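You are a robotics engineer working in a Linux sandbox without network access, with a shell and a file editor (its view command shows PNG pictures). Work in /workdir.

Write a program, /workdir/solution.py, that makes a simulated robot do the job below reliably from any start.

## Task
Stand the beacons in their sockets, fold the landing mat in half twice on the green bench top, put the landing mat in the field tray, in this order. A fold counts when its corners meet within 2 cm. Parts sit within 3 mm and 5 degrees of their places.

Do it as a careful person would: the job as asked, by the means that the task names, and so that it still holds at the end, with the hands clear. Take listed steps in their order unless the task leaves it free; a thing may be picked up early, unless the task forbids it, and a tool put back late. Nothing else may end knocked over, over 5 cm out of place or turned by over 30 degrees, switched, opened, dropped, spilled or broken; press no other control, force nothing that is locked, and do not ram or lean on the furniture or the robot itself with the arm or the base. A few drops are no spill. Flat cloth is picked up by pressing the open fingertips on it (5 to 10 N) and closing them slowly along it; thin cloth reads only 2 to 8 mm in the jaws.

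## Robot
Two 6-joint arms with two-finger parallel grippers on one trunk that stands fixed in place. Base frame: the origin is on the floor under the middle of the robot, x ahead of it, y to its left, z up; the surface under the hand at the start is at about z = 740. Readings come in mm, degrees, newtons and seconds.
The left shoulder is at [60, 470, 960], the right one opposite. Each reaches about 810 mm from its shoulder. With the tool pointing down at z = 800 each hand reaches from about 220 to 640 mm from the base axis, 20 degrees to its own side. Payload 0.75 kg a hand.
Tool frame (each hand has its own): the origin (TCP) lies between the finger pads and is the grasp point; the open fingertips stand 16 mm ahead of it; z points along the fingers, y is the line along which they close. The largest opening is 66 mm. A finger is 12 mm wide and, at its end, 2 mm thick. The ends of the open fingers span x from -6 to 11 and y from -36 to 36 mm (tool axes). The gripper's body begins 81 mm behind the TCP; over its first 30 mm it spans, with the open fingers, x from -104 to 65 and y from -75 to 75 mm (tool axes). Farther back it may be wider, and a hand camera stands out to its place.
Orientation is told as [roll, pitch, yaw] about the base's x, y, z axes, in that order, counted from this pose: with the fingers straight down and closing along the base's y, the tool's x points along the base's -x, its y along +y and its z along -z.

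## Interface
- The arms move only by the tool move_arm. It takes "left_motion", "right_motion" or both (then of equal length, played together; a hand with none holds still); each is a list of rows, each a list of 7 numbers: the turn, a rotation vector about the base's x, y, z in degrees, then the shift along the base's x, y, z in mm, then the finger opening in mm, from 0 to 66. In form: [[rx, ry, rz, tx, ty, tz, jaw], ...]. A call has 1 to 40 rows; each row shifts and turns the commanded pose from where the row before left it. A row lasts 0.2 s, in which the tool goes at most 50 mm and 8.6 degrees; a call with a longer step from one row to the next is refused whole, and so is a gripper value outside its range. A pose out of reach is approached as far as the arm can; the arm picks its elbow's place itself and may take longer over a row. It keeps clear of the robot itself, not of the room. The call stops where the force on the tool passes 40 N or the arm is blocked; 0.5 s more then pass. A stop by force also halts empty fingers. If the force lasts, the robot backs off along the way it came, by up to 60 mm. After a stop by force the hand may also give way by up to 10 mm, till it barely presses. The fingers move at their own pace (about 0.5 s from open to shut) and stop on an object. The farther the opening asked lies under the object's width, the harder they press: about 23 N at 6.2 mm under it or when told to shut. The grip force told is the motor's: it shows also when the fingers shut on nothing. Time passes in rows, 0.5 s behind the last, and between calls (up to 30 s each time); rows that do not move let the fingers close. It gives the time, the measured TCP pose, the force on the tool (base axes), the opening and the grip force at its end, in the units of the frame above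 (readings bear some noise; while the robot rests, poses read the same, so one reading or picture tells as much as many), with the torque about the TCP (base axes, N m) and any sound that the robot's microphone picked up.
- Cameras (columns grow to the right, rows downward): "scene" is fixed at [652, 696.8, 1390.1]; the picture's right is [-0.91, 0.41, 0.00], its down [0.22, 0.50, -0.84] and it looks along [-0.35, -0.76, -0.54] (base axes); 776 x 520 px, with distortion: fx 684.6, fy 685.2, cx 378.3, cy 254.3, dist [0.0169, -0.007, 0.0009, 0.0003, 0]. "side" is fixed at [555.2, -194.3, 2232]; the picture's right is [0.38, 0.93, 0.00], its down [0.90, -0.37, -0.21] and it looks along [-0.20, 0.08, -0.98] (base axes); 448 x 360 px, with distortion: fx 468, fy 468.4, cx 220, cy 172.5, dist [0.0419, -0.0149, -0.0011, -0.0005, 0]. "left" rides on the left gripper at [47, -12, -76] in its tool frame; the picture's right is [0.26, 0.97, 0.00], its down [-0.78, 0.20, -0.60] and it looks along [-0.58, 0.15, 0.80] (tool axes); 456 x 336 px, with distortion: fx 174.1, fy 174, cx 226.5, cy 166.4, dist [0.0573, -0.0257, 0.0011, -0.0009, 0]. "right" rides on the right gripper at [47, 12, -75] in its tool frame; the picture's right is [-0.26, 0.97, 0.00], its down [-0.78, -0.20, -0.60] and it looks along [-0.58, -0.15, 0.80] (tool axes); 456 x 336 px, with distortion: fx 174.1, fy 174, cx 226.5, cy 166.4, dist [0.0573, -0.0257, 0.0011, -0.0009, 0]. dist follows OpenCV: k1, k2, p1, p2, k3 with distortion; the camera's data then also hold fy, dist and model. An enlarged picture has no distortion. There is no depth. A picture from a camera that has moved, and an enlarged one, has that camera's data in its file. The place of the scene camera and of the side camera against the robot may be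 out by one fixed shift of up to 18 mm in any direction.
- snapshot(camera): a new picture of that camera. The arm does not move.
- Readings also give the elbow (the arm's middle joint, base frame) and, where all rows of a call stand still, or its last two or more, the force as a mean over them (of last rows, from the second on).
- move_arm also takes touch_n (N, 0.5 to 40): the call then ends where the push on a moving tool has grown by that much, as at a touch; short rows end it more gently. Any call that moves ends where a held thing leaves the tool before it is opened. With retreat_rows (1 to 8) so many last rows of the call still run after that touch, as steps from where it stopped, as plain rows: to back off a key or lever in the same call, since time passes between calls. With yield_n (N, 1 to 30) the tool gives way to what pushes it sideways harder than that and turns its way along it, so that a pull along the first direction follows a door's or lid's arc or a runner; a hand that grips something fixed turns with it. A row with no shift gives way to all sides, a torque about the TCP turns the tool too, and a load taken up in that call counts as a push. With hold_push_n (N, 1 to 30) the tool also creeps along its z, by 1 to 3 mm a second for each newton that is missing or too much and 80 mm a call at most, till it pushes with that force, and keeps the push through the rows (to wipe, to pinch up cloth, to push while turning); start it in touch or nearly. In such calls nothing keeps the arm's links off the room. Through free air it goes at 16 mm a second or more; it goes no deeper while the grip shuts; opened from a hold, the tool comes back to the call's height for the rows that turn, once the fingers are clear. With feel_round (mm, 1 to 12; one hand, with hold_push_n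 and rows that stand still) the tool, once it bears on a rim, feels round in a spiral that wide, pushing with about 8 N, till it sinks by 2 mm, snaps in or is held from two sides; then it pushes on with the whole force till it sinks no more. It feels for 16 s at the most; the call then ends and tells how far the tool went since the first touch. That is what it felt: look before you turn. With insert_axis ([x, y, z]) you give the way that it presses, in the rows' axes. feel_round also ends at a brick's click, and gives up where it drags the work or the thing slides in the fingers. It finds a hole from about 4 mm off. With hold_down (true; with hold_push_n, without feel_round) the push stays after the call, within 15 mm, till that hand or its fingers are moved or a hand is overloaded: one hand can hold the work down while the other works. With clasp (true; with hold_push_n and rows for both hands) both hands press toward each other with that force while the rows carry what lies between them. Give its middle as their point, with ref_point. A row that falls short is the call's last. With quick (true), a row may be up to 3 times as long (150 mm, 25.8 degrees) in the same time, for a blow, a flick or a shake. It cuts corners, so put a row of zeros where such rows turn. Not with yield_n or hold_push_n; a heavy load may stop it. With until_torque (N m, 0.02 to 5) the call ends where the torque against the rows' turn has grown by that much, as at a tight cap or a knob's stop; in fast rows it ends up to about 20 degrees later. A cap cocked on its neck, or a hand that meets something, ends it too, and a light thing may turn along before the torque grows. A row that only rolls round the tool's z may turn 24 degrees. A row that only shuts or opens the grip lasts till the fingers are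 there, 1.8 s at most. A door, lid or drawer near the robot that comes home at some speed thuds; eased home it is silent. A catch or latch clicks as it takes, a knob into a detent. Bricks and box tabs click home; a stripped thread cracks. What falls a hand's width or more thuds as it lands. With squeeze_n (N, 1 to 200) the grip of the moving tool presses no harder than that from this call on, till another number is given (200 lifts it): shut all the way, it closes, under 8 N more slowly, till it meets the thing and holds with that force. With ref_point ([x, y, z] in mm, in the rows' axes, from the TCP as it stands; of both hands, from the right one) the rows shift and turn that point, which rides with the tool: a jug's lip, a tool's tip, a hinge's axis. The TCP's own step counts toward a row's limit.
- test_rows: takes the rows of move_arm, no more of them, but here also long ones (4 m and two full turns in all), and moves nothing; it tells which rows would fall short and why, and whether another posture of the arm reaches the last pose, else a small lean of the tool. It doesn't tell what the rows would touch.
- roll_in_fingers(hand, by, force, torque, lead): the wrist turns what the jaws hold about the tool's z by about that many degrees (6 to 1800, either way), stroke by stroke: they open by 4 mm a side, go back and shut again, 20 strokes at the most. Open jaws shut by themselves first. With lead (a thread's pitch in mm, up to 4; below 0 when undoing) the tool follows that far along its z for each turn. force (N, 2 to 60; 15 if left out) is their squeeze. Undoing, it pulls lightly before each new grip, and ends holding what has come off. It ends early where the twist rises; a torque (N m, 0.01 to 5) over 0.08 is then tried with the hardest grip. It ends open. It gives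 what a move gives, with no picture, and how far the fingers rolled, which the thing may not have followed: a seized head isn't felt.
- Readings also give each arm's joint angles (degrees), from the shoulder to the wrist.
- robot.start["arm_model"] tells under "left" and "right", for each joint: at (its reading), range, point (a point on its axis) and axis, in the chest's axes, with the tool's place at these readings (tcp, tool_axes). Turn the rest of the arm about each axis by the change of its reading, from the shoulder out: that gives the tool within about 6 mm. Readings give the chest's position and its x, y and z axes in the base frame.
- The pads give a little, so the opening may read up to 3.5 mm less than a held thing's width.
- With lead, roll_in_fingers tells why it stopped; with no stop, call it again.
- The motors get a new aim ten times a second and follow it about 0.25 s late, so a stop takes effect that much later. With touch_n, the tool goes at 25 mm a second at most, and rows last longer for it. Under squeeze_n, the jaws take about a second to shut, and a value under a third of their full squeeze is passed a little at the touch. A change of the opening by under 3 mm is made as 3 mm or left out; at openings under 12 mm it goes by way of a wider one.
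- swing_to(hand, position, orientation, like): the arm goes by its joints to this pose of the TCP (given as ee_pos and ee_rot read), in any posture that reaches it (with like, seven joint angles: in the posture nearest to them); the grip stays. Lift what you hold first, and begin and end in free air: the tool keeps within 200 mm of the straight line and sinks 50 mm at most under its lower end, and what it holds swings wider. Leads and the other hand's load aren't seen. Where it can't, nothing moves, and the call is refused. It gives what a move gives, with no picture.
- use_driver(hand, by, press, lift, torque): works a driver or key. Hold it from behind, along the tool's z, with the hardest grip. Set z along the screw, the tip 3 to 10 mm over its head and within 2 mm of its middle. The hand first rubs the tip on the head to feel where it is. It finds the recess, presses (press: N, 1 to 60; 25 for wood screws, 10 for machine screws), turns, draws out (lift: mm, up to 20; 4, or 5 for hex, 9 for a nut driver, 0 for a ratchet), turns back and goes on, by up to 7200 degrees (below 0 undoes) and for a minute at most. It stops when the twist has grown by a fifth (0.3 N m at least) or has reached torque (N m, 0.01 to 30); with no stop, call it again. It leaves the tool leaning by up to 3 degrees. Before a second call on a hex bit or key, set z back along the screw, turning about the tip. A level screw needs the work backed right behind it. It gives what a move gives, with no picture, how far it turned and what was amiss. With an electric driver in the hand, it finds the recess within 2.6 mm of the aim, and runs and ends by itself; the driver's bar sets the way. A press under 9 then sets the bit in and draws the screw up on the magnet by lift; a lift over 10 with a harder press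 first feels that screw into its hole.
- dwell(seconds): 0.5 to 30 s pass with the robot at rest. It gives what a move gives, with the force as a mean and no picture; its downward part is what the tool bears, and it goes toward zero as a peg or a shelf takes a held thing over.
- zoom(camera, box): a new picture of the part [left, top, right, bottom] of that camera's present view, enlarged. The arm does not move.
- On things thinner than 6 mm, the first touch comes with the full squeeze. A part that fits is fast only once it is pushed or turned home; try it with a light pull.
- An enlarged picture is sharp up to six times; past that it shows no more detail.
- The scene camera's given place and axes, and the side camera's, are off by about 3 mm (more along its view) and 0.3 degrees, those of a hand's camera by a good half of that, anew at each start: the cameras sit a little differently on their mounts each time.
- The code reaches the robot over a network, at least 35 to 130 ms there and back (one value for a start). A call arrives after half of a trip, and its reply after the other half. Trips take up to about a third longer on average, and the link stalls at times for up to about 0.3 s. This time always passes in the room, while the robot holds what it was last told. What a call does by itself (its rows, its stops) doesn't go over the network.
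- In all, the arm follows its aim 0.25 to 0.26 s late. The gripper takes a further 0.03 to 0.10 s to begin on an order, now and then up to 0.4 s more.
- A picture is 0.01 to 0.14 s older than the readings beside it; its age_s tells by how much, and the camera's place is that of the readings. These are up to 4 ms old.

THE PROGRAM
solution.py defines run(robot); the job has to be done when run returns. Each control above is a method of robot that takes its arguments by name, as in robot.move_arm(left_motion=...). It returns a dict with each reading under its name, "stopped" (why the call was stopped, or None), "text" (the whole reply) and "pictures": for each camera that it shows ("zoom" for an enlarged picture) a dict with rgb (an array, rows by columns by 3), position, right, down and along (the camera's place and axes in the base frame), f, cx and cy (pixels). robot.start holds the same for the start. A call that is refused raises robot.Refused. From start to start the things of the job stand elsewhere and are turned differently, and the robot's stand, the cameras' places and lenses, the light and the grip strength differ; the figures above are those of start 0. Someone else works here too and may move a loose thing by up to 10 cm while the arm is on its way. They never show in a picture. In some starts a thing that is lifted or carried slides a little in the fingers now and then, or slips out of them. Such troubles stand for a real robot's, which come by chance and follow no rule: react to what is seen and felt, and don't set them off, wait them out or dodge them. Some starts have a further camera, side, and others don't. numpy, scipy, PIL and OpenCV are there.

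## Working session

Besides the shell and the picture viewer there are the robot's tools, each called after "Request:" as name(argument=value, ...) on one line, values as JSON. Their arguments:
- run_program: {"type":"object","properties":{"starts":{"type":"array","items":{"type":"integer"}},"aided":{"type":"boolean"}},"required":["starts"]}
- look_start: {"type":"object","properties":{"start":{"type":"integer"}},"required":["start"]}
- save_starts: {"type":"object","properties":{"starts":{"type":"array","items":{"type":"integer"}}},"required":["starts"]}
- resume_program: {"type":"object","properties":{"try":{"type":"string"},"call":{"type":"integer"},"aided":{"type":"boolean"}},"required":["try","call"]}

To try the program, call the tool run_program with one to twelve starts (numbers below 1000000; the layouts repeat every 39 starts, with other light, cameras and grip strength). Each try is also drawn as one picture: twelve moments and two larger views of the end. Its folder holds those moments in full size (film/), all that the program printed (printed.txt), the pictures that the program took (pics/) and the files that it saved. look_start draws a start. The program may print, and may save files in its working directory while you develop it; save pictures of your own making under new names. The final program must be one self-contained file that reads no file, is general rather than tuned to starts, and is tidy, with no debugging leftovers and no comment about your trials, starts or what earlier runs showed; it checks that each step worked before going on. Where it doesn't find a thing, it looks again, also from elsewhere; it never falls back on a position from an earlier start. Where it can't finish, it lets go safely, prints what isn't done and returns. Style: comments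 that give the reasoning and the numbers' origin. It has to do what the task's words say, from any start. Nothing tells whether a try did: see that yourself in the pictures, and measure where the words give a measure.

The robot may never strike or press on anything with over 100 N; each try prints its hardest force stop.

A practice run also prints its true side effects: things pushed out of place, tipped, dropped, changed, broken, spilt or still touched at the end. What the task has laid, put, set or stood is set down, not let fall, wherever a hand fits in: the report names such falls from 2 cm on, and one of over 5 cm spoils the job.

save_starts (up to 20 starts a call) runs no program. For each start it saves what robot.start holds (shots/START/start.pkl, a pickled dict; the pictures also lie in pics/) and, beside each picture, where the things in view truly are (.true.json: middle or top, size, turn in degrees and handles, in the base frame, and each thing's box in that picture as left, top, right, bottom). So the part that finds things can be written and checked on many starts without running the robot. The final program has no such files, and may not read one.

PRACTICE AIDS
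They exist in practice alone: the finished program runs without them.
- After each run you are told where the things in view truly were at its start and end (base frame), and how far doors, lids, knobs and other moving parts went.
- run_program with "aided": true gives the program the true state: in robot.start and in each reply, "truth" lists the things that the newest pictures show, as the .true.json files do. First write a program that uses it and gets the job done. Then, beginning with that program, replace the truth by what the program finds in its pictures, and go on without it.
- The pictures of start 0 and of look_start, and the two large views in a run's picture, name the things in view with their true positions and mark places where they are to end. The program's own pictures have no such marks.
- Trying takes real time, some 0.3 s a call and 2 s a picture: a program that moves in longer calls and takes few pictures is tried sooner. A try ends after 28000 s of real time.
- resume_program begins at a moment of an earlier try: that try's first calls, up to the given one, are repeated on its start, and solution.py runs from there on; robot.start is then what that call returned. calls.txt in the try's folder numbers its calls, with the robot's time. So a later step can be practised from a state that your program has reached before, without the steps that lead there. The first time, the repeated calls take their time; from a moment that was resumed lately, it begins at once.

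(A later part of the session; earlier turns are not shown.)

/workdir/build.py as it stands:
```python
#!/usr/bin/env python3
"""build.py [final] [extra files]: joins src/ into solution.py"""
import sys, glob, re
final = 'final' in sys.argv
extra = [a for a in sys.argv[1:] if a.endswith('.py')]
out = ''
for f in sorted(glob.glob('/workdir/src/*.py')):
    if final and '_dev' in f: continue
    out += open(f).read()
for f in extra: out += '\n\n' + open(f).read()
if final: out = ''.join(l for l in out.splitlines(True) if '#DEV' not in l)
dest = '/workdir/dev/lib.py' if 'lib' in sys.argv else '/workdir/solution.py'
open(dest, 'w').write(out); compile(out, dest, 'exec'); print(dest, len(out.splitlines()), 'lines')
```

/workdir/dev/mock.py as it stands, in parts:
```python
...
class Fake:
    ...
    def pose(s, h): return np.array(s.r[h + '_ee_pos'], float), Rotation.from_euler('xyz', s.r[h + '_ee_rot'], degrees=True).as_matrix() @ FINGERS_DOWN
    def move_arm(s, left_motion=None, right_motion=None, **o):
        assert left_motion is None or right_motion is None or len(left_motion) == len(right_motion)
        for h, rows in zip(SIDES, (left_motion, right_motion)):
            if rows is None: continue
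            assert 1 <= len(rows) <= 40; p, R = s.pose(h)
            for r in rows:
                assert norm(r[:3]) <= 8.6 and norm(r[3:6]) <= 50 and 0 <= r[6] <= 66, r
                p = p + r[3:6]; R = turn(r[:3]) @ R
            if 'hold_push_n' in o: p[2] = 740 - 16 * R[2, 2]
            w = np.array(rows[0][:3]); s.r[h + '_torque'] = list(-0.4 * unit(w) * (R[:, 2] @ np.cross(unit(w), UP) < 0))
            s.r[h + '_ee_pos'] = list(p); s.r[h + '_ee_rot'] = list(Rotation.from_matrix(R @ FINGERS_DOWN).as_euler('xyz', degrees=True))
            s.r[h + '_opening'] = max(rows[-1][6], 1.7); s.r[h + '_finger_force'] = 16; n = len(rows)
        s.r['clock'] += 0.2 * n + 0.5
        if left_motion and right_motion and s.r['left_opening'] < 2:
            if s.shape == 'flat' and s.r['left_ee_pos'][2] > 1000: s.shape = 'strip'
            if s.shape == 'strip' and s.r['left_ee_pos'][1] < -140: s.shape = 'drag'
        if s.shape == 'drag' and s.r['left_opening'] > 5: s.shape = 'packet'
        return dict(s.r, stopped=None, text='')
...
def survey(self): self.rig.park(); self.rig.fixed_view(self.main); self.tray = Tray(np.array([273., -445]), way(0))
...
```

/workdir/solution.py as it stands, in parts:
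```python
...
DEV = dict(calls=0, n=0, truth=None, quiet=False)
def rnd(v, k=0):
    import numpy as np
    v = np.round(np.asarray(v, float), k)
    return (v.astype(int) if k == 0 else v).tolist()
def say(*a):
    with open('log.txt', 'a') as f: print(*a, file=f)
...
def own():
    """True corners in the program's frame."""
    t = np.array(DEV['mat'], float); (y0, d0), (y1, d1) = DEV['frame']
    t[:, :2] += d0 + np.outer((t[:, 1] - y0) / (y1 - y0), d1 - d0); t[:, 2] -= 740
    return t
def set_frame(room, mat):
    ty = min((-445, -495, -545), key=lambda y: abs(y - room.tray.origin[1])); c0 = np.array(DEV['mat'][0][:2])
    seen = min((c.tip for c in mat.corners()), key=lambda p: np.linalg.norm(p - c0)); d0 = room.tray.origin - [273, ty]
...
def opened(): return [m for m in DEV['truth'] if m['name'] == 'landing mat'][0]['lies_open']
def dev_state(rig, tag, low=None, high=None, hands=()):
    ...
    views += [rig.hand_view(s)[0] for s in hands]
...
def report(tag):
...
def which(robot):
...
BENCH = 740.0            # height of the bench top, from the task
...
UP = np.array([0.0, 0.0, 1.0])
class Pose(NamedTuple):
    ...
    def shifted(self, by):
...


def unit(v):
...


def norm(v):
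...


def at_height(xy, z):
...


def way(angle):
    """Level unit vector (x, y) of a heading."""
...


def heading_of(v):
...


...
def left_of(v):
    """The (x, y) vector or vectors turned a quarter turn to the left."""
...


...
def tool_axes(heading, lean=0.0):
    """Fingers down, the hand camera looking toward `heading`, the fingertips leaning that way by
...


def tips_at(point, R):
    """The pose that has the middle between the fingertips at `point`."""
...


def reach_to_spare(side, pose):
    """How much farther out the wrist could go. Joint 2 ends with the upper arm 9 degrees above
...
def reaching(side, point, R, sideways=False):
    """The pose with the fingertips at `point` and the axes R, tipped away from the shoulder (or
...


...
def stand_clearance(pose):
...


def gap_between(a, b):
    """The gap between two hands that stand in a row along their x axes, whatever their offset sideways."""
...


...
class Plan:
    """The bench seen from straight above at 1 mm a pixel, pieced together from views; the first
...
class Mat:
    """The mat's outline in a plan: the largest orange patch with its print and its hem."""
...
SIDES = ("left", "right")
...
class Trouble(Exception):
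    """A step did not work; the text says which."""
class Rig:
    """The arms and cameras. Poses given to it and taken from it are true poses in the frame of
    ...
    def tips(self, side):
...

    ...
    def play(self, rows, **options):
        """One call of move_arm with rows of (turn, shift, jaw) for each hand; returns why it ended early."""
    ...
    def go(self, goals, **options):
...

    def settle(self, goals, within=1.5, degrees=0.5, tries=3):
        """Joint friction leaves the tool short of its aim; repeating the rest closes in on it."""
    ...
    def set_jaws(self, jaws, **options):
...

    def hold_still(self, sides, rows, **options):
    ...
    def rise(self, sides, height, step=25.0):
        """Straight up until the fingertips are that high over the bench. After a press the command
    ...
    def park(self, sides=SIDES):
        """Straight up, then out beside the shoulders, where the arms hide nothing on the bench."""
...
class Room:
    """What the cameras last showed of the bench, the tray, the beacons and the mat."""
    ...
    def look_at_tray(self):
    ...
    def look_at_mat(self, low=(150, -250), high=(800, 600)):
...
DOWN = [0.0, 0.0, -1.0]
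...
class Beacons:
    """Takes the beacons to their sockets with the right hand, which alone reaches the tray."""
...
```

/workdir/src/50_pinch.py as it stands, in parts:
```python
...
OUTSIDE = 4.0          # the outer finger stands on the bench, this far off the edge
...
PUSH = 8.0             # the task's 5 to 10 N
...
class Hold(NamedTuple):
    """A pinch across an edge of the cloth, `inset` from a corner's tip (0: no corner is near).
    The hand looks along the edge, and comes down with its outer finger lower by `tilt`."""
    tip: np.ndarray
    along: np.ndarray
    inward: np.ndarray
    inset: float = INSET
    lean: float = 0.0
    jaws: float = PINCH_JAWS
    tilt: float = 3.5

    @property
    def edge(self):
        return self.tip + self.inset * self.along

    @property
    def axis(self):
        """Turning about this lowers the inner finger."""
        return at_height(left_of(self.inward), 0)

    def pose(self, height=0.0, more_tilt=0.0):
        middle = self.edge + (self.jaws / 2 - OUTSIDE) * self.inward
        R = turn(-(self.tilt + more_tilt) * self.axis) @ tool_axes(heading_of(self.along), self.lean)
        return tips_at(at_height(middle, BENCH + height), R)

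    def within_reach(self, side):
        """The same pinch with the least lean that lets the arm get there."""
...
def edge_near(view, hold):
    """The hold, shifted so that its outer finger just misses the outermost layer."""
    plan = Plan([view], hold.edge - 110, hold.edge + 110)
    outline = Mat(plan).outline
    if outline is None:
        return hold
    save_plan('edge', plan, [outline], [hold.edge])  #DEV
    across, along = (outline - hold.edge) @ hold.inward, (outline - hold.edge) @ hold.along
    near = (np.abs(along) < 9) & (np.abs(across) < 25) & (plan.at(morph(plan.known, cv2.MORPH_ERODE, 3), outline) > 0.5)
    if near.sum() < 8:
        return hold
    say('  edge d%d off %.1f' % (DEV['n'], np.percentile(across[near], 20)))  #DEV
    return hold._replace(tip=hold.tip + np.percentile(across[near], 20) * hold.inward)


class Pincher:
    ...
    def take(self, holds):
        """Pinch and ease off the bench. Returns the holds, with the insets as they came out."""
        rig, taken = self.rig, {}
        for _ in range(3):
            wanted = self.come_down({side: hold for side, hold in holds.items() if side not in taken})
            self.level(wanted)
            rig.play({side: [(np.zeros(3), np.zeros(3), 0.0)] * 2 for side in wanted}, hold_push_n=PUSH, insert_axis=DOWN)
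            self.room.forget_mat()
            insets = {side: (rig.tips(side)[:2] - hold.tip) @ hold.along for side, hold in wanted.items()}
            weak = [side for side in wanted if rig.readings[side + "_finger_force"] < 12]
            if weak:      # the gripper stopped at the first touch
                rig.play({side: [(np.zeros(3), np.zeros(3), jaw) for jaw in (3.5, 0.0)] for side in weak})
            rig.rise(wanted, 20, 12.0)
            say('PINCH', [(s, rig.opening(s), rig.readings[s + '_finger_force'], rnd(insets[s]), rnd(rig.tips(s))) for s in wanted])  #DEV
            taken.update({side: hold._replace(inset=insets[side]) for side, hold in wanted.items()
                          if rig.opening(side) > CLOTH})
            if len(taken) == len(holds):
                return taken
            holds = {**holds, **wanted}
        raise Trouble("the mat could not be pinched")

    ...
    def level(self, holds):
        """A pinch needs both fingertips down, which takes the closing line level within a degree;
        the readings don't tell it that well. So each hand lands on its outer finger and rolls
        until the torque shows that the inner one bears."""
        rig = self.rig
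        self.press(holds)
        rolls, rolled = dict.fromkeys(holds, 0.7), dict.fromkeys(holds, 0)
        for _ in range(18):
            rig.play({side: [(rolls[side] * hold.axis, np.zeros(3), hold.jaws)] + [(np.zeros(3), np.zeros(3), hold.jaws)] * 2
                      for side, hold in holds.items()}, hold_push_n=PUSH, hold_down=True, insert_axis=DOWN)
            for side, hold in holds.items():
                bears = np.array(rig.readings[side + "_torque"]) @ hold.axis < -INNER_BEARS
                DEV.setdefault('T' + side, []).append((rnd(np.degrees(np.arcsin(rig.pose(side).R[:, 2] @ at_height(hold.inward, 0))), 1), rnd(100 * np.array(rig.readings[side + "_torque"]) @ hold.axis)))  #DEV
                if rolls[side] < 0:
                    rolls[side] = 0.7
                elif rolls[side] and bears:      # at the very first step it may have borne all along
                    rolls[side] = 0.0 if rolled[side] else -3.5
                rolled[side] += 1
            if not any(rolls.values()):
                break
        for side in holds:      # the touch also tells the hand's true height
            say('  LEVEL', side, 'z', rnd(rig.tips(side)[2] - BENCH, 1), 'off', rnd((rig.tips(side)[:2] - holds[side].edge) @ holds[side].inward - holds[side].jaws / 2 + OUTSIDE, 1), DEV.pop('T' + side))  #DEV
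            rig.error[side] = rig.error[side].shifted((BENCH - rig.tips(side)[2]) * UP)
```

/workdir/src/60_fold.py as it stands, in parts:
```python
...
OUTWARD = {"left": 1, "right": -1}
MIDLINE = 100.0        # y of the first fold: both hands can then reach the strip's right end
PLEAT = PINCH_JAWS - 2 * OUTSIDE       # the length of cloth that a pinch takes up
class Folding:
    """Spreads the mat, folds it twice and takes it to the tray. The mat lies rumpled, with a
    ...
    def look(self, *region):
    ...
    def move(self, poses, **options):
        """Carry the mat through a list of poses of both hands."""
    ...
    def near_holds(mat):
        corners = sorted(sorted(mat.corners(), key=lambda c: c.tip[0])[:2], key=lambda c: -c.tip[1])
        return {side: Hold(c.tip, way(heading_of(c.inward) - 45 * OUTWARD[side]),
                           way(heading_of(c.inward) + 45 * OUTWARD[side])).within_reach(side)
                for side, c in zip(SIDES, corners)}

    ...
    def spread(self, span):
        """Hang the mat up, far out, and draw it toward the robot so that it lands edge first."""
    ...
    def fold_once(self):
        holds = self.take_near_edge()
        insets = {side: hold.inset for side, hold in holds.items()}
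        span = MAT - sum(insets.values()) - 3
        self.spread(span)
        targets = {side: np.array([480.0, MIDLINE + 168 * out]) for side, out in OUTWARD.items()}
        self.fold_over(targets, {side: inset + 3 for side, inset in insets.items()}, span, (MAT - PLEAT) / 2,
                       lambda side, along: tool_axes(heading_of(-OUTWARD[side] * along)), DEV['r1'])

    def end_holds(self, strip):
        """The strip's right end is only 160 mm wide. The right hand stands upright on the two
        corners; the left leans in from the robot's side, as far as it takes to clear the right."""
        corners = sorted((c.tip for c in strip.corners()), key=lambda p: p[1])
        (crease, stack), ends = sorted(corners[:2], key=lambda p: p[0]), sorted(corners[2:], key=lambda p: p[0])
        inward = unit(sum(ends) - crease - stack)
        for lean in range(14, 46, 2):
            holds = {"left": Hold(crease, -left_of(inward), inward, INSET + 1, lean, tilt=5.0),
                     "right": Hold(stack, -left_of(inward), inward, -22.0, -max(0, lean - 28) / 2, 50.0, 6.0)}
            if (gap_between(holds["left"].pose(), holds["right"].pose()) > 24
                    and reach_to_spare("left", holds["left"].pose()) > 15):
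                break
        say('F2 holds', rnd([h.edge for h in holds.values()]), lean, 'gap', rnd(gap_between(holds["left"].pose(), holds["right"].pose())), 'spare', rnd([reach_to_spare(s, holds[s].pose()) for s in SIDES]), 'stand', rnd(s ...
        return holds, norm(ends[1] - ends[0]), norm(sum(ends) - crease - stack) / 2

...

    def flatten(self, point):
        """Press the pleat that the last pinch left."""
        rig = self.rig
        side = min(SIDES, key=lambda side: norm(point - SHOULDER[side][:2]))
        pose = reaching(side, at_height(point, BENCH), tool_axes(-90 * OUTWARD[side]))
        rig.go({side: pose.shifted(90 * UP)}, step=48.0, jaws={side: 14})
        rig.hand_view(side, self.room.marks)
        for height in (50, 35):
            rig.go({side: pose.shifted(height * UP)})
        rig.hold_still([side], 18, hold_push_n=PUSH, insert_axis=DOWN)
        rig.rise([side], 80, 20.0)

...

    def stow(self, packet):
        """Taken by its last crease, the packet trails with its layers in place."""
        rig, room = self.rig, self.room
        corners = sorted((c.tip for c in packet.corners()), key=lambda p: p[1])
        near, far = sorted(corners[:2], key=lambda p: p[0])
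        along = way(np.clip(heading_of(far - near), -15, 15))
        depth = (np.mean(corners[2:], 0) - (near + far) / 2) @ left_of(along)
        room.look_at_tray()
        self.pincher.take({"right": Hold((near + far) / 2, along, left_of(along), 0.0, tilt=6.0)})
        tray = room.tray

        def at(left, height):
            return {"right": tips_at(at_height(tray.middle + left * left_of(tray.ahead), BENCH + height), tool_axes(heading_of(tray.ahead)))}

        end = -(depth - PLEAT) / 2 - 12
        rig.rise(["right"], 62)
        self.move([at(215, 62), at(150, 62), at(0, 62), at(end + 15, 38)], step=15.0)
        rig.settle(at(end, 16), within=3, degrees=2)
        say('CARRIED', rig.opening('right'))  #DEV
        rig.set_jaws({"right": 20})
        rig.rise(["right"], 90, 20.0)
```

View /workdir/view/a.png

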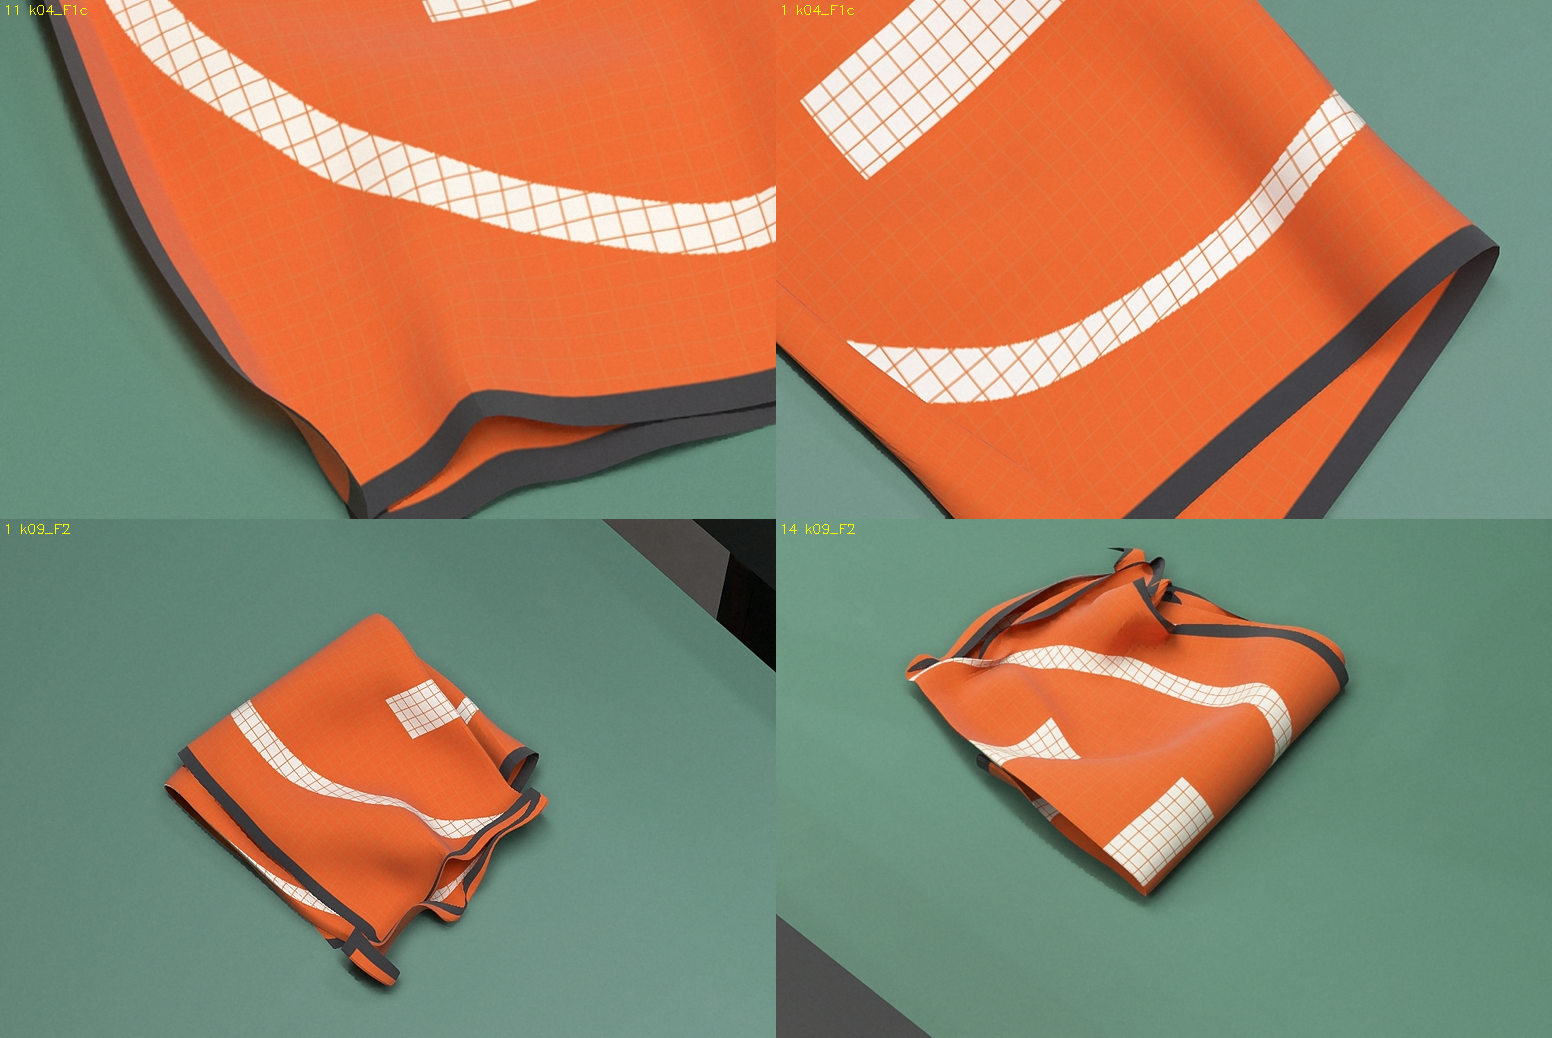

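```bash
cd /workdir
cp src/60_fold.py dev/old_60.py && python3 - <<'EOF'
s=open('src/50_pinch.py').read()
s=s.replace('''    tilt: float = 3.5

''','''    tilt: float = 3.5
    on_edge: bool = True

''')
s=s.replace('''        middle = self.edge + (self.jaws / 2 - OUTSIDE) * self.inward
''','''        middle = self.edge + self.on_edge * (self.jaws / 2 - OUTSIDE) * self.inward
''')
s=s.replace('''    plan = Plan([view], hold.edge - 110, hold.edge + 110)
    outline = Mat(plan).outline
    if outline is None:''','''    plan = Plan([view], hold.edge - 110, hold.edge + 110)
    outline = Mat(plan).outline
    if outline is None or not hold.on_edge:''')
s=s.replace('''            rig.play({side: [(np.zeros(3), np.zeros(3), 0.0)] * 2 for side in wanted}, hold_push_n=PUSH, insert_axis=DOWN)
''','''            rig.play({side: [(np.zeros(3), np.zeros(3), jaw) for jaw in (*(hold.jaws - np.arange(4, 25, 4)), 0, 0)]
                      for side, hold in wanted.items()}, hold_push_n=PUSH, insert_axis=DOWN)
            if DEV.get('closed'): dev_state(rig, 'CLOSED', hands=list(wanted))  #DEV
''')
s=s.replace("- holds[side].jaws / 2 + OUTSIDE, 1)","- holds[side].on_edge * (holds[side].jaws / 2 - OUTSIDE), 1)")
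open('src/50_pinch.py','w').write(s)
s=open('src/60_fold.py').read()
s=s.replace("MIDLINE = 100.0 ","MIDLINE = -60.0 ")
s=s.replace("way(heading_of(c.inward) + 45 * OUTWARD[side])).within_reach(side)","way(heading_of(c.inward) + 45 * OUTWARD[side]), jaws=DEV['jaws'][side]).within_reach(side)")
s=s.replace("{side: inset + 3 for side, inset in insets.items()}, span,","{side: inset + 1 for side, inset in insets.items()}, span + 3,")
a=s.index("    def end_holds("); b=s.index("    def flatten(")
s=s[:a]+'''    def middle_holds(self, strip):
        """The strip is only 160 mm wide. The right hand stands upright near its open edge; the left
        leans in from the robot's side, as far as it takes to clear the right."""
        corners = sorted((c.tip for c in strip.corners()), key=lambda p: p[1])
        (crease_r, open_r), (crease_l, open_l) = sorted(corners[:2], key=lambda p: p[0]), sorted(corners[2:], key=lambda p: p[0])
        lengthwise = unit(crease_l + open_l - crease_r - open_r)
        across = -left_of(lengthwise)

        def on_outline(point, sense):
            d = strip.outline - point
            return point + sense * np.max(sense * d[np.abs(d @ lengthwise) < 3] @ across) * across

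        near, far = on_outline((crease_l + crease_r) / 2, -1) + 16 * across, on_outline((open_l + open_r) / 2, 1) - DEV['far_inset'] * across
        for lean in range(14, 46, 2):
            holds = {"left": Hold(near, across, lengthwise, 0.0, lean, 62.0, on_edge=False),
                     "right": Hold(far, across, lengthwise, 0.0, -max(0, lean - 28) / 2, 62.0, on_edge=False)}
            if (gap_between(holds["left"].pose(), holds["right"].pose()) > 24
                    and reach_to_spare("left", holds["left"].pose()) > 15):
                break
        say('F2 holds', rnd([h.edge for h in holds.values()]), lean, 'gap', rnd(gap_between(holds["left"].pose(), holds["right"].pose())), 'spare', rnd([reach_to_spare(s, holds[s].pose()) for s in SIDES]), 'stand', rnd(stand_clearance(holds['left'].pose())), 'true mid', rnd((own()[0] + own()[1]) / 2), rnd((own()[2] + own()[3]) / 2))  #DEV
        return holds

    def fold_again(self, strip):
        rig = self.rig
        holds = self.middle_holds(strip)
        rig.go({side: hold.pose(130).shifted([0, 110 * OUTWARD[side], 0]) for side, hold in holds.items()}, step=48.0)
        holds = self.pincher.take(holds)
        span, (x, y) = norm(holds["left"].edge - holds["right"].edge), rig.tips("left")[:2]

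        def both(y, height):
            return {side: reaching(side, np.array([x + (side == "right") * span, y, BENCH + height]), tool_axes(0, holds[side].lean), side == "right")
                    for side in SIDES}

        self.move([both(y, 70)], step=20.0)
        dev_state(rig, 'MID70', hands=SIDES)  #DEV
        start, end = DEV['run']
        self.move([both(y, 165), both(start, 165)], step=25.0)
        rig.hold_still(SIDES, 4)
        dev_state(rig, 'HANG2', (x - 30, start - 120), (x + 170, start + 120), hands=['right'])  #DEV
        self.move([both(start + share * (end - start), height) for share, height in ((0.3, 125), (0.6, 82), (0.9, 34), (1, 14))], step=DEV['step2'])
        dev_state(rig, 'LAID2')  #DEV
        rig.set_jaws(dict.fromkeys(SIDES, 20))
        rig.rise(SIDES, 90, 20.0)

'''+s[b:]
a=s.index("    def stow(")
s=s[:a]+'''    def stow(self, packet, sense):
        """Taken by its last crease, the packet trails with its layers in place."""
        rig, room = self.rig, self.room
        corners = sorted((c.tip for c in packet.corners()), key=lambda p: -sense * p[1])
        near, far = sorted(corners[:2], key=lambda p: p[0])
        along = way(np.clip(heading_of(far - near), -15, 15))
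        inward = -sense * left_of(along)
        depth = (np.mean(corners[2:], 0) - (near + far) / 2) @ inward
        room.look_at_tray()
        share = DEV['share']
        self.pincher.take({"right": Hold(near + share * (far - near), along, inward, 0.0, tilt=6.0).within_reach("right")})
        tray = room.tray

        def at(left, height):
            return {"right": tips_at(at_height(tray.middle + left * left_of(tray.ahead) + (share - 0.5) * norm(far - near) * tray.ahead, BENCH + height), tool_axes(heading_of(tray.ahead)))}

        end = sense * ((depth - PLEAT) / 2 + 12)
        dev_state(rig, 'SPINE')  #DEV
        if sense < 0:
            H = DEV['H']
            rig.rise(["right"], H)
            self.move([at(215, H), at(150, H), at(0, H), at(end + 15, 38)], step=15.0)
        else:
            rig.rise(["right"], 190)
            self.move([at(215, 190), at(-95, 190), at(-95, 150)], step=25.0)
            dev_state(rig, 'HANG3', tray.middle - 140, tray.middle + 140)  #DEV
            self.move([at(end - 10, 30)], step=25.0)
        rig.settle(at(end, 16), within=3, degrees=2)
        dev_state(rig, 'CARRIED')  #DEV
        rig.set_jaws({"right": 20})
        rig.rise(["right"], 90, 20.0)
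'''
open('src/60_fold.py','w').write(s)
EOF
cat > dev/e17.py <<'EOF'
STARTS = [1, 17, 3, 6, 7, 20, 11, 14, 16, 19, 24, 33]
def run(robot):
    try: job(robot)
    except Trouble as t: say('GAVE UP', t); print('GAVE UP', t)
def job(robot):
    n = STARTS.index(which(robot)); DEV['quiet'] = True
    DEV['lay'] = 'slow'; DEV['jaws'] = dict(left=54.0, right=46.0); DEV['closed'] = True
    DEV['r1'] = dict((dict(kind='fore', h=9, flop=1), dict(kind='back', h=9, flop=-8))[n % 2], sideways=False)
    sense = (-1, 1)[n // 2 % 2]; DEV['run'] = (75, -110) if sense < 0 else (-165, 20); DEV['step2'] = 25.0; DEV['far_inset'] = 28
    DEV['share'] = (0.5, 0.72, 0.5)[n // 4]; DEV['H'] = (62, 50, 42)[n // 4]
    say('VAR', DEV['r1']['kind'], sense, DEV['share'], DEV['H'])
    rig = Rig(robot); room = Room(rig); room.survey(); set_frame(room, room.look_at_mat())
    Beacons(rig, room).run(); say('BEACONS done', rig.readings['clock'])
    f = Folding(rig, room)
    f.fold_once(); tips = np.array([DEV['tips'][s] for s in SIDES]) - [0, 0, 740]
    strip = f.look((200, -300), (600, 200)); t = own(); dev_state(rig, 'F1', (290, -250), (510, 130))
    say('FOLD1 err', rnd(t[0] - t[3]), rnd(t[1] - t[2]), 'rel tips', rnd(t[:2] - tips), 'open', opened())
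    f.fold_again(strip)
    packet = f.look((220, -280), (580, 180)); t = own(); c = packet.middle; dev_state(rig, 'F2', c - 120, c + 120); report('FOLD2')
    if spread(t) > 80: raise Trouble('fold 2')
    DEV['closed'] = False
    f.stow(packet, sense); rig.park(); dev_state(rig, 'end', room.tray.middle - 140, room.tray.middle + 140); report('END'); say('tray', rnd(room.tray.middle))
EOF
sed -i "s/^SH = dict.*/SH = dict(flat=[(301, 219), (331, -110), (660, -80), (630, 250)], strip=[(315, 110), (315, -230), (480, -230), (480, 110)], packet=[(320, 55), (320, -110), (480, -110), (480, 55)])/; s/if s.shape == 'strip' and s.r\['left_ee_pos'\]\[1\] < -140: s.shape = 'drag'/if s.shape == 'strip' and abs(s.r['left_ee_pos'][1] - s.r['right_ee_pos'][1]) < 50 and s.r['left_ee_pos'][2] > 880: s.shape = 'packet'/" dev/mock.py
./build.py dev/e17.py && python3 dev/mock.py 0 7 && grep -vE "^ [0-9]+ t=|TRUE|fit d|corner d|edge d|AIM" /tmp/mock/log.txt | sed 's/, /,/g' | cut -c1-170 | tail -22; python3 - <<'EOF'
exec(open('/workdir/solution.py').read())
def tilt(p): return np.degrees(np.arccos(-p.R[2,2]))
for y,h in ((75,165),(-110,14),(-165,165),(20,14)):
    l=reaching('left',np.array([335.,y,740+h]),tool_axes(0,32)); r=reaching('right',np.array([452.,y,740+h]),tool_axes(0,-2),True)
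    print(y,h,'left',rnd(tilt(l)),rnd(reach_to_spare('left',l)),'right',rnd(tilt(r)),rnd(reach_to_spare('right',r)),'gap',rnd(gap_between(l,r)), rnd(stand_clearance(l)))
EOF
```

```text
/workdir/solution.py 1644 lines
mat [[480,-227],[480,108],[316,108],[316,-228]] area 0.43 True
F1 [[315,109,0],[315,-230,0],[480,-230,0],[480,109,0]] tips [[235,625,294],[235,-625,294]] far 339 open 0.5
FOLD1 err [-165,0,0] [-165,0,0] rel tips [[-171,14,-9],[-170,-14,-9]] open 0.5
F2 holds [[332,-60],[452,-60]] 32 gap 29 spare [25,33] stand 42 true mid [315,-61,0] [480,-61,0]
  LEVEL left z 0.6 off -0.8 [(2.4,0),(1.8,0),(1.2,0),(0.6,0),(0.0,-40)]
  LEVEL right z 0.4 off -1.0 [(2.8,0),(2.1,0),(1.4,0),(0.7,0),(0.0,-40)]
CLOSED [[315,109,0],[315,-230,0],[480,-230,0],[480,109,0]] tips [[332,-61,0],[452,-60,0]] far 339 open 0.5
PINCH [('left',1.7,16,0,[332,-61,760]),('right',1.7,16,0,[452,-60,760])]
MID70 [[315,109,0],[315,-230,0],[480,-230,0],[480,109,0]] tips [[332,-61,70],[452,-61,70]] far 339 open 0.5
HANG2 [[480,54,0],[480,54,0],[480,54,0],[480,54,0]] tips [[332,-165,165],[452,-165,165]] far 0 open 0.5
LAID2 [[480,54,0],[480,54,0],[480,54,0],[480,54,0]] tips [[332,20,14],[452,20,14]] far 0 open 0.5
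mat [[480,-107],[480,53],[321,53],[321,-109]] area 0.20 True
F2 [[480,54,0],[480,54,0],[480,54,0],[480,54,0]] tips [[235,625,294],[235,-625,294]] far 0 open 0.5
FOLD2 [[0,0,0],[0,0,0],[0,0,0],[0,0,0]] at [480,54] spread 0 flat 0 open 0.5
  LEVEL right z 0.3 off -1.2 [(3.7,0),(3.2,0),(2.8,0),(2.3,0),(1.8,0),(1.3,0),(0.8,0),(0.3,0),(-0.2,-40)]
PINCH [('right',1.7,16,0,[435,37,760])]
SPINE [[480,54,0],[480,54,0],[480,54,0],[480,54,0]] tips [[235,625,294],[435,37,20]] far 0 open 0.5
HANG3 [[480,54,0],[480,54,0],[480,54,0],[480,54,0]] tips [[235,625,294],[461,-540,150]] far 0 open 0.5
CARRIED [[480,54,0],[480,54,0],[480,54,0],[480,54,0]] tips [[235,625,294],[461,-371,16]] far 0 open 0.5
end [[480,54,0],[480,54,0],[480,54,0],[480,54,0]] tips [[235,625,294],[235,-625,294]] far 0 open 0.5
END [[0,0,0],[0,0,0],[0,0,0],[0,0,0]] at [480,54] spread 0 flat 0 open 0.5
tray [426,-445]
75 165 left 32 161 right 40 25 gap 17 88
-110 14 left 39 23 right 2 61 gap 34 39
-165 165 left 49 24 right 2 78 gap 43 63
20 14 left 32 110 right 20 20 gap 18 45
```

```bash
cd /workdir && wc -l solution.py src/*.py dev/e17.py && cat src/60_fold.py
```

```text
  1644 solution.py
    77 src/05_dev.py
   153 src/10_geometry.py
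   252 src/20_vision.py
   196 src/22_kit.py
    64 src/25_mat.py
   174 src/30_rig.py
    86 src/35_room.py
   239 src/40_beacons.py
   149 src/50_pinch.py
   230 src/60_fold.py
    22 dev/e17.py
  3286 total


# ---------------------------------------------------------------- steps 2 and 3: the mat

OUTWARD = {"left": 1, "right": -1}
MIDLINE = -60.0        # y of the first fold: both hands can then reach the strip's right end
PLEAT = PINCH_JAWS - 2 * OUTSIDE       # the length of cloth that a pinch takes up


class Folding:
    """Spreads the mat, folds it twice and takes it to the tray. The mat lies rumpled, with a
    corner turned over, so it is first hung up by its near edge and laid down flat."""

    def __init__(self, rig, room):
        self.rig, self.room = rig, room
        self.pincher = Pincher(rig, room)

    def look(self, *region):
        self.rig.park()
        mat = self.room.look_at_mat(*region)
        if mat.outline is None:
            raise Trouble("the mat was not found")
        return mat

    def move(self, poses, **options):
        """Carry the mat through a list of poses of both hands."""
        self.rig.follow({side: [pose[side] for pose in poses] for side in poses[0]}, **options)
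        self.check(poses[0])

    def check(self, sides):
        if any(self.rig.opening(side) < CLOTH for side in sides):
            raise Trouble("the mat slipped out of the fingers")

    # ---- spreading

    @staticmethod
    def near_holds(mat):
        corners = sorted(sorted(mat.corners(), key=lambda c: c.tip[0])[:2], key=lambda c: -c.tip[1])
        return {side: Hold(c.tip, way(heading_of(c.inward) - 45 * OUTWARD[side]),
                           way(heading_of(c.inward) + 45 * OUTWARD[side]), jaws=DEV['jaws'][side]).within_reach(side)
                for side, c in zip(SIDES, corners)}

    def draw_clear(self, mat, holds, lack):
        """Draw the mat away from the robot's stand by a fingertip on its far side; pushing it
        would crease it."""
        rig = self.rig
        far = sorted(sorted(mat.corners(), key=lambda c: c.tip[0])[2:], key=lambda c: -c.tip[1])
        point = far[0].tip + 85 * unit(far[1].tip - far[0].tip) + 26 * unit(holds["left"].tip - far[0].tip)
        pull = unit(sum(max(lack[side], 0) * unit(point - holds[side].tip) for side in SIDES))
        pull = at_height(pull * (max(lack.values()) + 22) / pull[0], 0)
        point = at_height(point, BENCH + 1)
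        pose = tips_at(point, reaching("left", point + pull, tool_axes(heading_of(point - SHOULDER["left"]))).R)
        rig.go({"left": pose.shifted(100 * UP)}, step=48.0, jaws={"left": 14})
        rig.hand_view("left", self.room.marks)
        for height in (45, 16):
            rig.go({"left": pose.shifted(height * UP)})
        rig.hold_still(["left"], 10, hold_push_n=4, insert_axis=DOWN)
        rig.go({"left": rig.pose("left").shifted(pull)}, step=10.0, hold_push_n=4, insert_axis=DOWN)
        rig.rise(["left"], 80, 30.0)
        say('PREDRAG', rnd(list(lack.values())), rnd(point), rnd(pull))  #DEV

    def take_near_edge(self):
        for _ in range(4):
            mat = self.look()
            holds = self.near_holds(mat)
            lack = {side: 9 - stand_clearance(hold.pose()) for side, hold in holds.items()}
            if max(lack.values()) < 0:
                return self.pincher.take(holds)
            self.draw_clear(mat, holds, lack)
        raise Trouble("the mat lies too close to the robot")

    def spread(self, span):
        """Hang the mat up, far out, and draw it toward the robot so that it lands edge first."""
        def both(x, height, slack=0.0, aside=0.0):
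            return {side: reaching(side, np.array([x, MIDLINE + aside + out * (span - slack) / 2, BENCH + height]),
                                   tool_axes(-90 * out)) for side, out in OUTWARD.items()}

        self.move([{side: self.rig.pose(side).shifted([30, 0, 130]) for side in SIDES}], step=30.0)
        self.move([both(420, 300, 20), both(500, 375, 10), both(625, 365)], step=30.0)
        self.rig.hold_still(SIDES, 5)
        dev_state(self.rig, 'HANG')  #DEV
        lay = DEV['lay']
        xs = np.linspace(625, 300, 9)[1:]; hs = np.interp(xs, [300, 520, 625], [150, 285, 365])
        self.move([both(x, h, 0, 16 * (-1)**j * (lay == 'wiggle') * (j > 1)) for j, (x, h) in enumerate(zip(xs, hs))] + [both(240, 145)],
                  step=48.0 if lay == 'fast' else 25.0)
        dev_state(self.rig, 'LAID', (350, -160), (560, 340))  #DEV

    # ---- folding

    def fold_over(self, targets, insets, span, radius, axes, release):
        """Lay the held corners on `targets`, along an arc about the crease that is to form."""
        rig = self.rig

        def over(back, height, tilt=0.0):
            along = unit(targets["left"] - targets["right"])
            ahead = -left_of(along)
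            extra = max(0.0, norm(targets["left"] - targets["right"]) - sum(insets.values()) - span) / 2
            return {side: reaching(side, at_height(targets[side] - out * (insets[side] + extra) * along - (back + release['flop']) * ahead, BENCH + height),
                                   turn(-tilt * at_height(along, 0)) @ axes(side, along), release['sideways'] and side == 'right')
                    for side, out in OUTWARD.items()}

        def arc(angle, tilt=0.0):
            forward, height = (radius - 14) * way(angle)
            return over(radius - forward - release['flop'], height, tilt)

        for angles, reach in (((100, 80), 80), ((50,), 45)):
            self.move([arc(angle) for angle in angles], step=25.0)
            along = unit(targets["left"] - targets["right"])
            for side, out in OUTWARD.items():
                view = rig.hand_view(side)[0]
                tip = corner_near(view, targets[side], out * along - left_of(along), reach)
                targets[side] = targets[side] if tip is None else tip
                say('AIM', side, tip is not None, rnd(targets[side]), 'nearest true', rnd(min(own()[:, :2] - targets[side], key=norm)))  #DEV
        tilt = release.get('tilt', 0)
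        self.move([arc(28, tilt / 2), over(5, 32, tilt)], step=18.0)
        self.move([over(0, release['h'] + 8, tilt)])
        rig.settle(over(0, release['h'], tilt), within=2.5, degrees=2, tries=2)
        self.check(SIDES)
        ahead = at_height(-left_of(unit(targets["left"] - targets["right"])), 0)
        DEV['tips'] = {s: rig.tips(s) for s in SIDES}; dev_state(rig, 'BEFORE', hands=SIDES); say('  aim', rnd(list(targets.values())), 'insets', rnd(list(insets.values())))  #DEV
        kind = release['kind']
        if kind == 'axis':
            rig.set_jaws(dict.fromkeys(SIDES, 12))
            rig.go({side: rig.pose(side).shifted(-55 * rig.pose(side).R[:, 2]) for side in SIDES}, step=12.0)
        elif kind in ('fore', 'back'):
            rig.set_jaws(dict.fromkeys(SIDES, 10))
            rig.go({side: rig.pose(side).shifted((36 if kind == 'fore' else -36) * ahead) for side in SIDES}, step=9.0)
        elif kind == 'wide':
            rig.play({side: [(np.zeros(3), 9 * ahead, jaw) for jaw in (20, 40, 60)] + [(np.zeros(3), 9 * ahead, 60)] * 6 for side in SIDES})
        say('  swept to', rnd([rig.tips(s) - DEV['tips'][s] for s in SIDES]))  #DEV
        rig.rise(SIDES, 90, 20.0)

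    def fold_once(self):
        holds = self.take_near_edge()
        insets = {side: hold.inset for side, hold in holds.items()}
        span = MAT - sum(insets.values()) - 3
        self.spread(span)
        targets = {side: np.array([480.0, MIDLINE + 168 * out]) for side, out in OUTWARD.items()}
        self.fold_over(targets, {side: inset + 1 for side, inset in insets.items()}, span + 3, (MAT - PLEAT) / 2,
                       lambda side, along: tool_axes(heading_of(-OUTWARD[side] * along)), DEV['r1'])

    def middle_holds(self, strip):
        """The strip is only 160 mm wide. The right hand stands upright near its open edge; the left
        leans in from the robot's side, as far as it takes to clear the right."""
        corners = sorted((c.tip for c in strip.corners()), key=lambda p: p[1])
        (crease_r, open_r), (crease_l, open_l) = sorted(corners[:2], key=lambda p: p[0]), sorted(corners[2:], key=lambda p: p[0])
        lengthwise = unit(crease_l + open_l - crease_r - open_r)
        across = -left_of(lengthwise)

        def on_outline(point, sense):
            d = strip.outline - point
            return point + sense * np.max(sense * d[np.abs(d @ lengthwise) < 3] @ across) * across

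        near, far = on_outline((crease_l + crease_r) / 2, -1) + 16 * across, on_outline((open_l + open_r) / 2, 1) - DEV['far_inset'] * across
        for lean in range(14, 46, 2):
            holds = {"left": Hold(near, across, lengthwise, 0.0, lean, 62.0, on_edge=False),
                     "right": Hold(far, across, lengthwise, 0.0, -max(0, lean - 28) / 2, 62.0, on_edge=False)}
            if (gap_between(holds["left"].pose(), holds["right"].pose()) > 24
                    and reach_to_spare("left", holds["left"].pose()) > 15):
                break
        say('F2 holds', rnd([h.edge for h in holds.values()]), lean, 'gap', rnd(gap_between(holds["left"].pose(), holds["right"].pose())), 'spare', rnd([reach_to_spare(s, holds[s].pose()) for s in SIDES]), 'stand', rnd(stand_clearance(holds['left'].pose())), 'true mid', rnd((own()[0] + own()[1]) / 2), rnd((own()[2] + own()[3]) / 2))  #DEV
        return holds

    def fold_again(self, strip):
        rig = self.rig
        holds = self.middle_holds(strip)
        rig.go({side: hold.pose(130).shifted([0, 110 * OUTWARD[side], 0]) for side, hold in holds.items()}, step=48.0)
        holds = self.pincher.take(holds)
        span, (x, y) = norm(holds["left"].edge - holds["right"].edge), rig.tips("left")[:2]

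        def both(y, height):
            return {side: reaching(side, np.array([x + (side == "right") * span, y, BENCH + height]), tool_axes(0, holds[side].lean), side == "right")
                    for side in SIDES}

        self.move([both(y, 70)], step=20.0)
        dev_state(rig, 'MID70', hands=SIDES)  #DEV
        start, end = DEV['run']
        self.move([both(y, 165), both(start, 165)], step=25.0)
        rig.hold_still(SIDES, 4)
        dev_state(rig, 'HANG2', (x - 30, start - 120), (x + 170, start + 120), hands=['right'])  #DEV
        self.move([both(start + share * (end - start), height) for share, height in ((0.3, 125), (0.6, 82), (0.9, 34), (1, 14))], step=DEV['step2'])
        dev_state(rig, 'LAID2')  #DEV
        rig.set_jaws(dict.fromkeys(SIDES, 20))
        rig.rise(SIDES, 90, 20.0)

    def flatten(self, point):
        """Press the pleat that the last pinch left."""
        rig = self.rig
        side = min(SIDES, key=lambda side: norm(point - SHOULDER[side][:2]))
        pose = reaching(side, at_height(point, BENCH), tool_axes(-90 * OUTWARD[side]))
        rig.go({side: pose.shifted(90 * UP)}, step=48.0, jaws={side: 14})
        rig.hand_view(side, self.room.marks)
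        for height in (50, 35):
            rig.go({side: pose.shifted(height * UP)})
        rig.hold_still([side], 18, hold_push_n=PUSH, insert_axis=DOWN)
        rig.rise([side], 80, 20.0)

    # ---- into the tray

    def stow(self, packet, sense):
        """Taken by its last crease, the packet trails with its layers in place."""
        rig, room = self.rig, self.room
        corners = sorted((c.tip for c in packet.corners()), key=lambda p: -sense * p[1])
        near, far = sorted(corners[:2], key=lambda p: p[0])
        along = way(np.clip(heading_of(far - near), -15, 15))
        inward = -sense * left_of(along)
        depth = (np.mean(corners[2:], 0) - (near + far) / 2) @ inward
        room.look_at_tray()
        share = DEV['share']
        self.pincher.take({"right": Hold(near + share * (far - near), along, inward, 0.0, tilt=6.0).within_reach("right")})
        tray = room.tray

        def at(left, height):
            return {"right": tips_at(at_height(tray.middle + left * left_of(tray.ahead) + (share - 0.5) * norm(far - near) * tray.ahead, BENCH + height), tool_axes(heading_of(tray.ahead)))}

        end = sense * ((depth - PLEAT) / 2 + 12)
        dev_state(rig, 'SPINE')  #DEV
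        if sense < 0:
            H = DEV['H']
            rig.rise(["right"], H)
            self.move([at(215, H), at(150, H), at(0, H), at(end + 15, 38)], step=15.0)
        else:
            rig.rise(["right"], 190)
            self.move([at(215, 190), at(-95, 190), at(-95, 150)], step=25.0)
            dev_state(rig, 'HANG3', tray.middle - 140, tray.middle + 140)  #DEV
            self.move([at(end - 10, 30)], step=25.0)
        rig.settle(at(end, 16), within=3, degrees=2)
        dev_state(rig, 'CARRIED')  #DEV
        rig.set_jaws({"right": 20})
        rig.rise(["right"], 90, 20.0)
```

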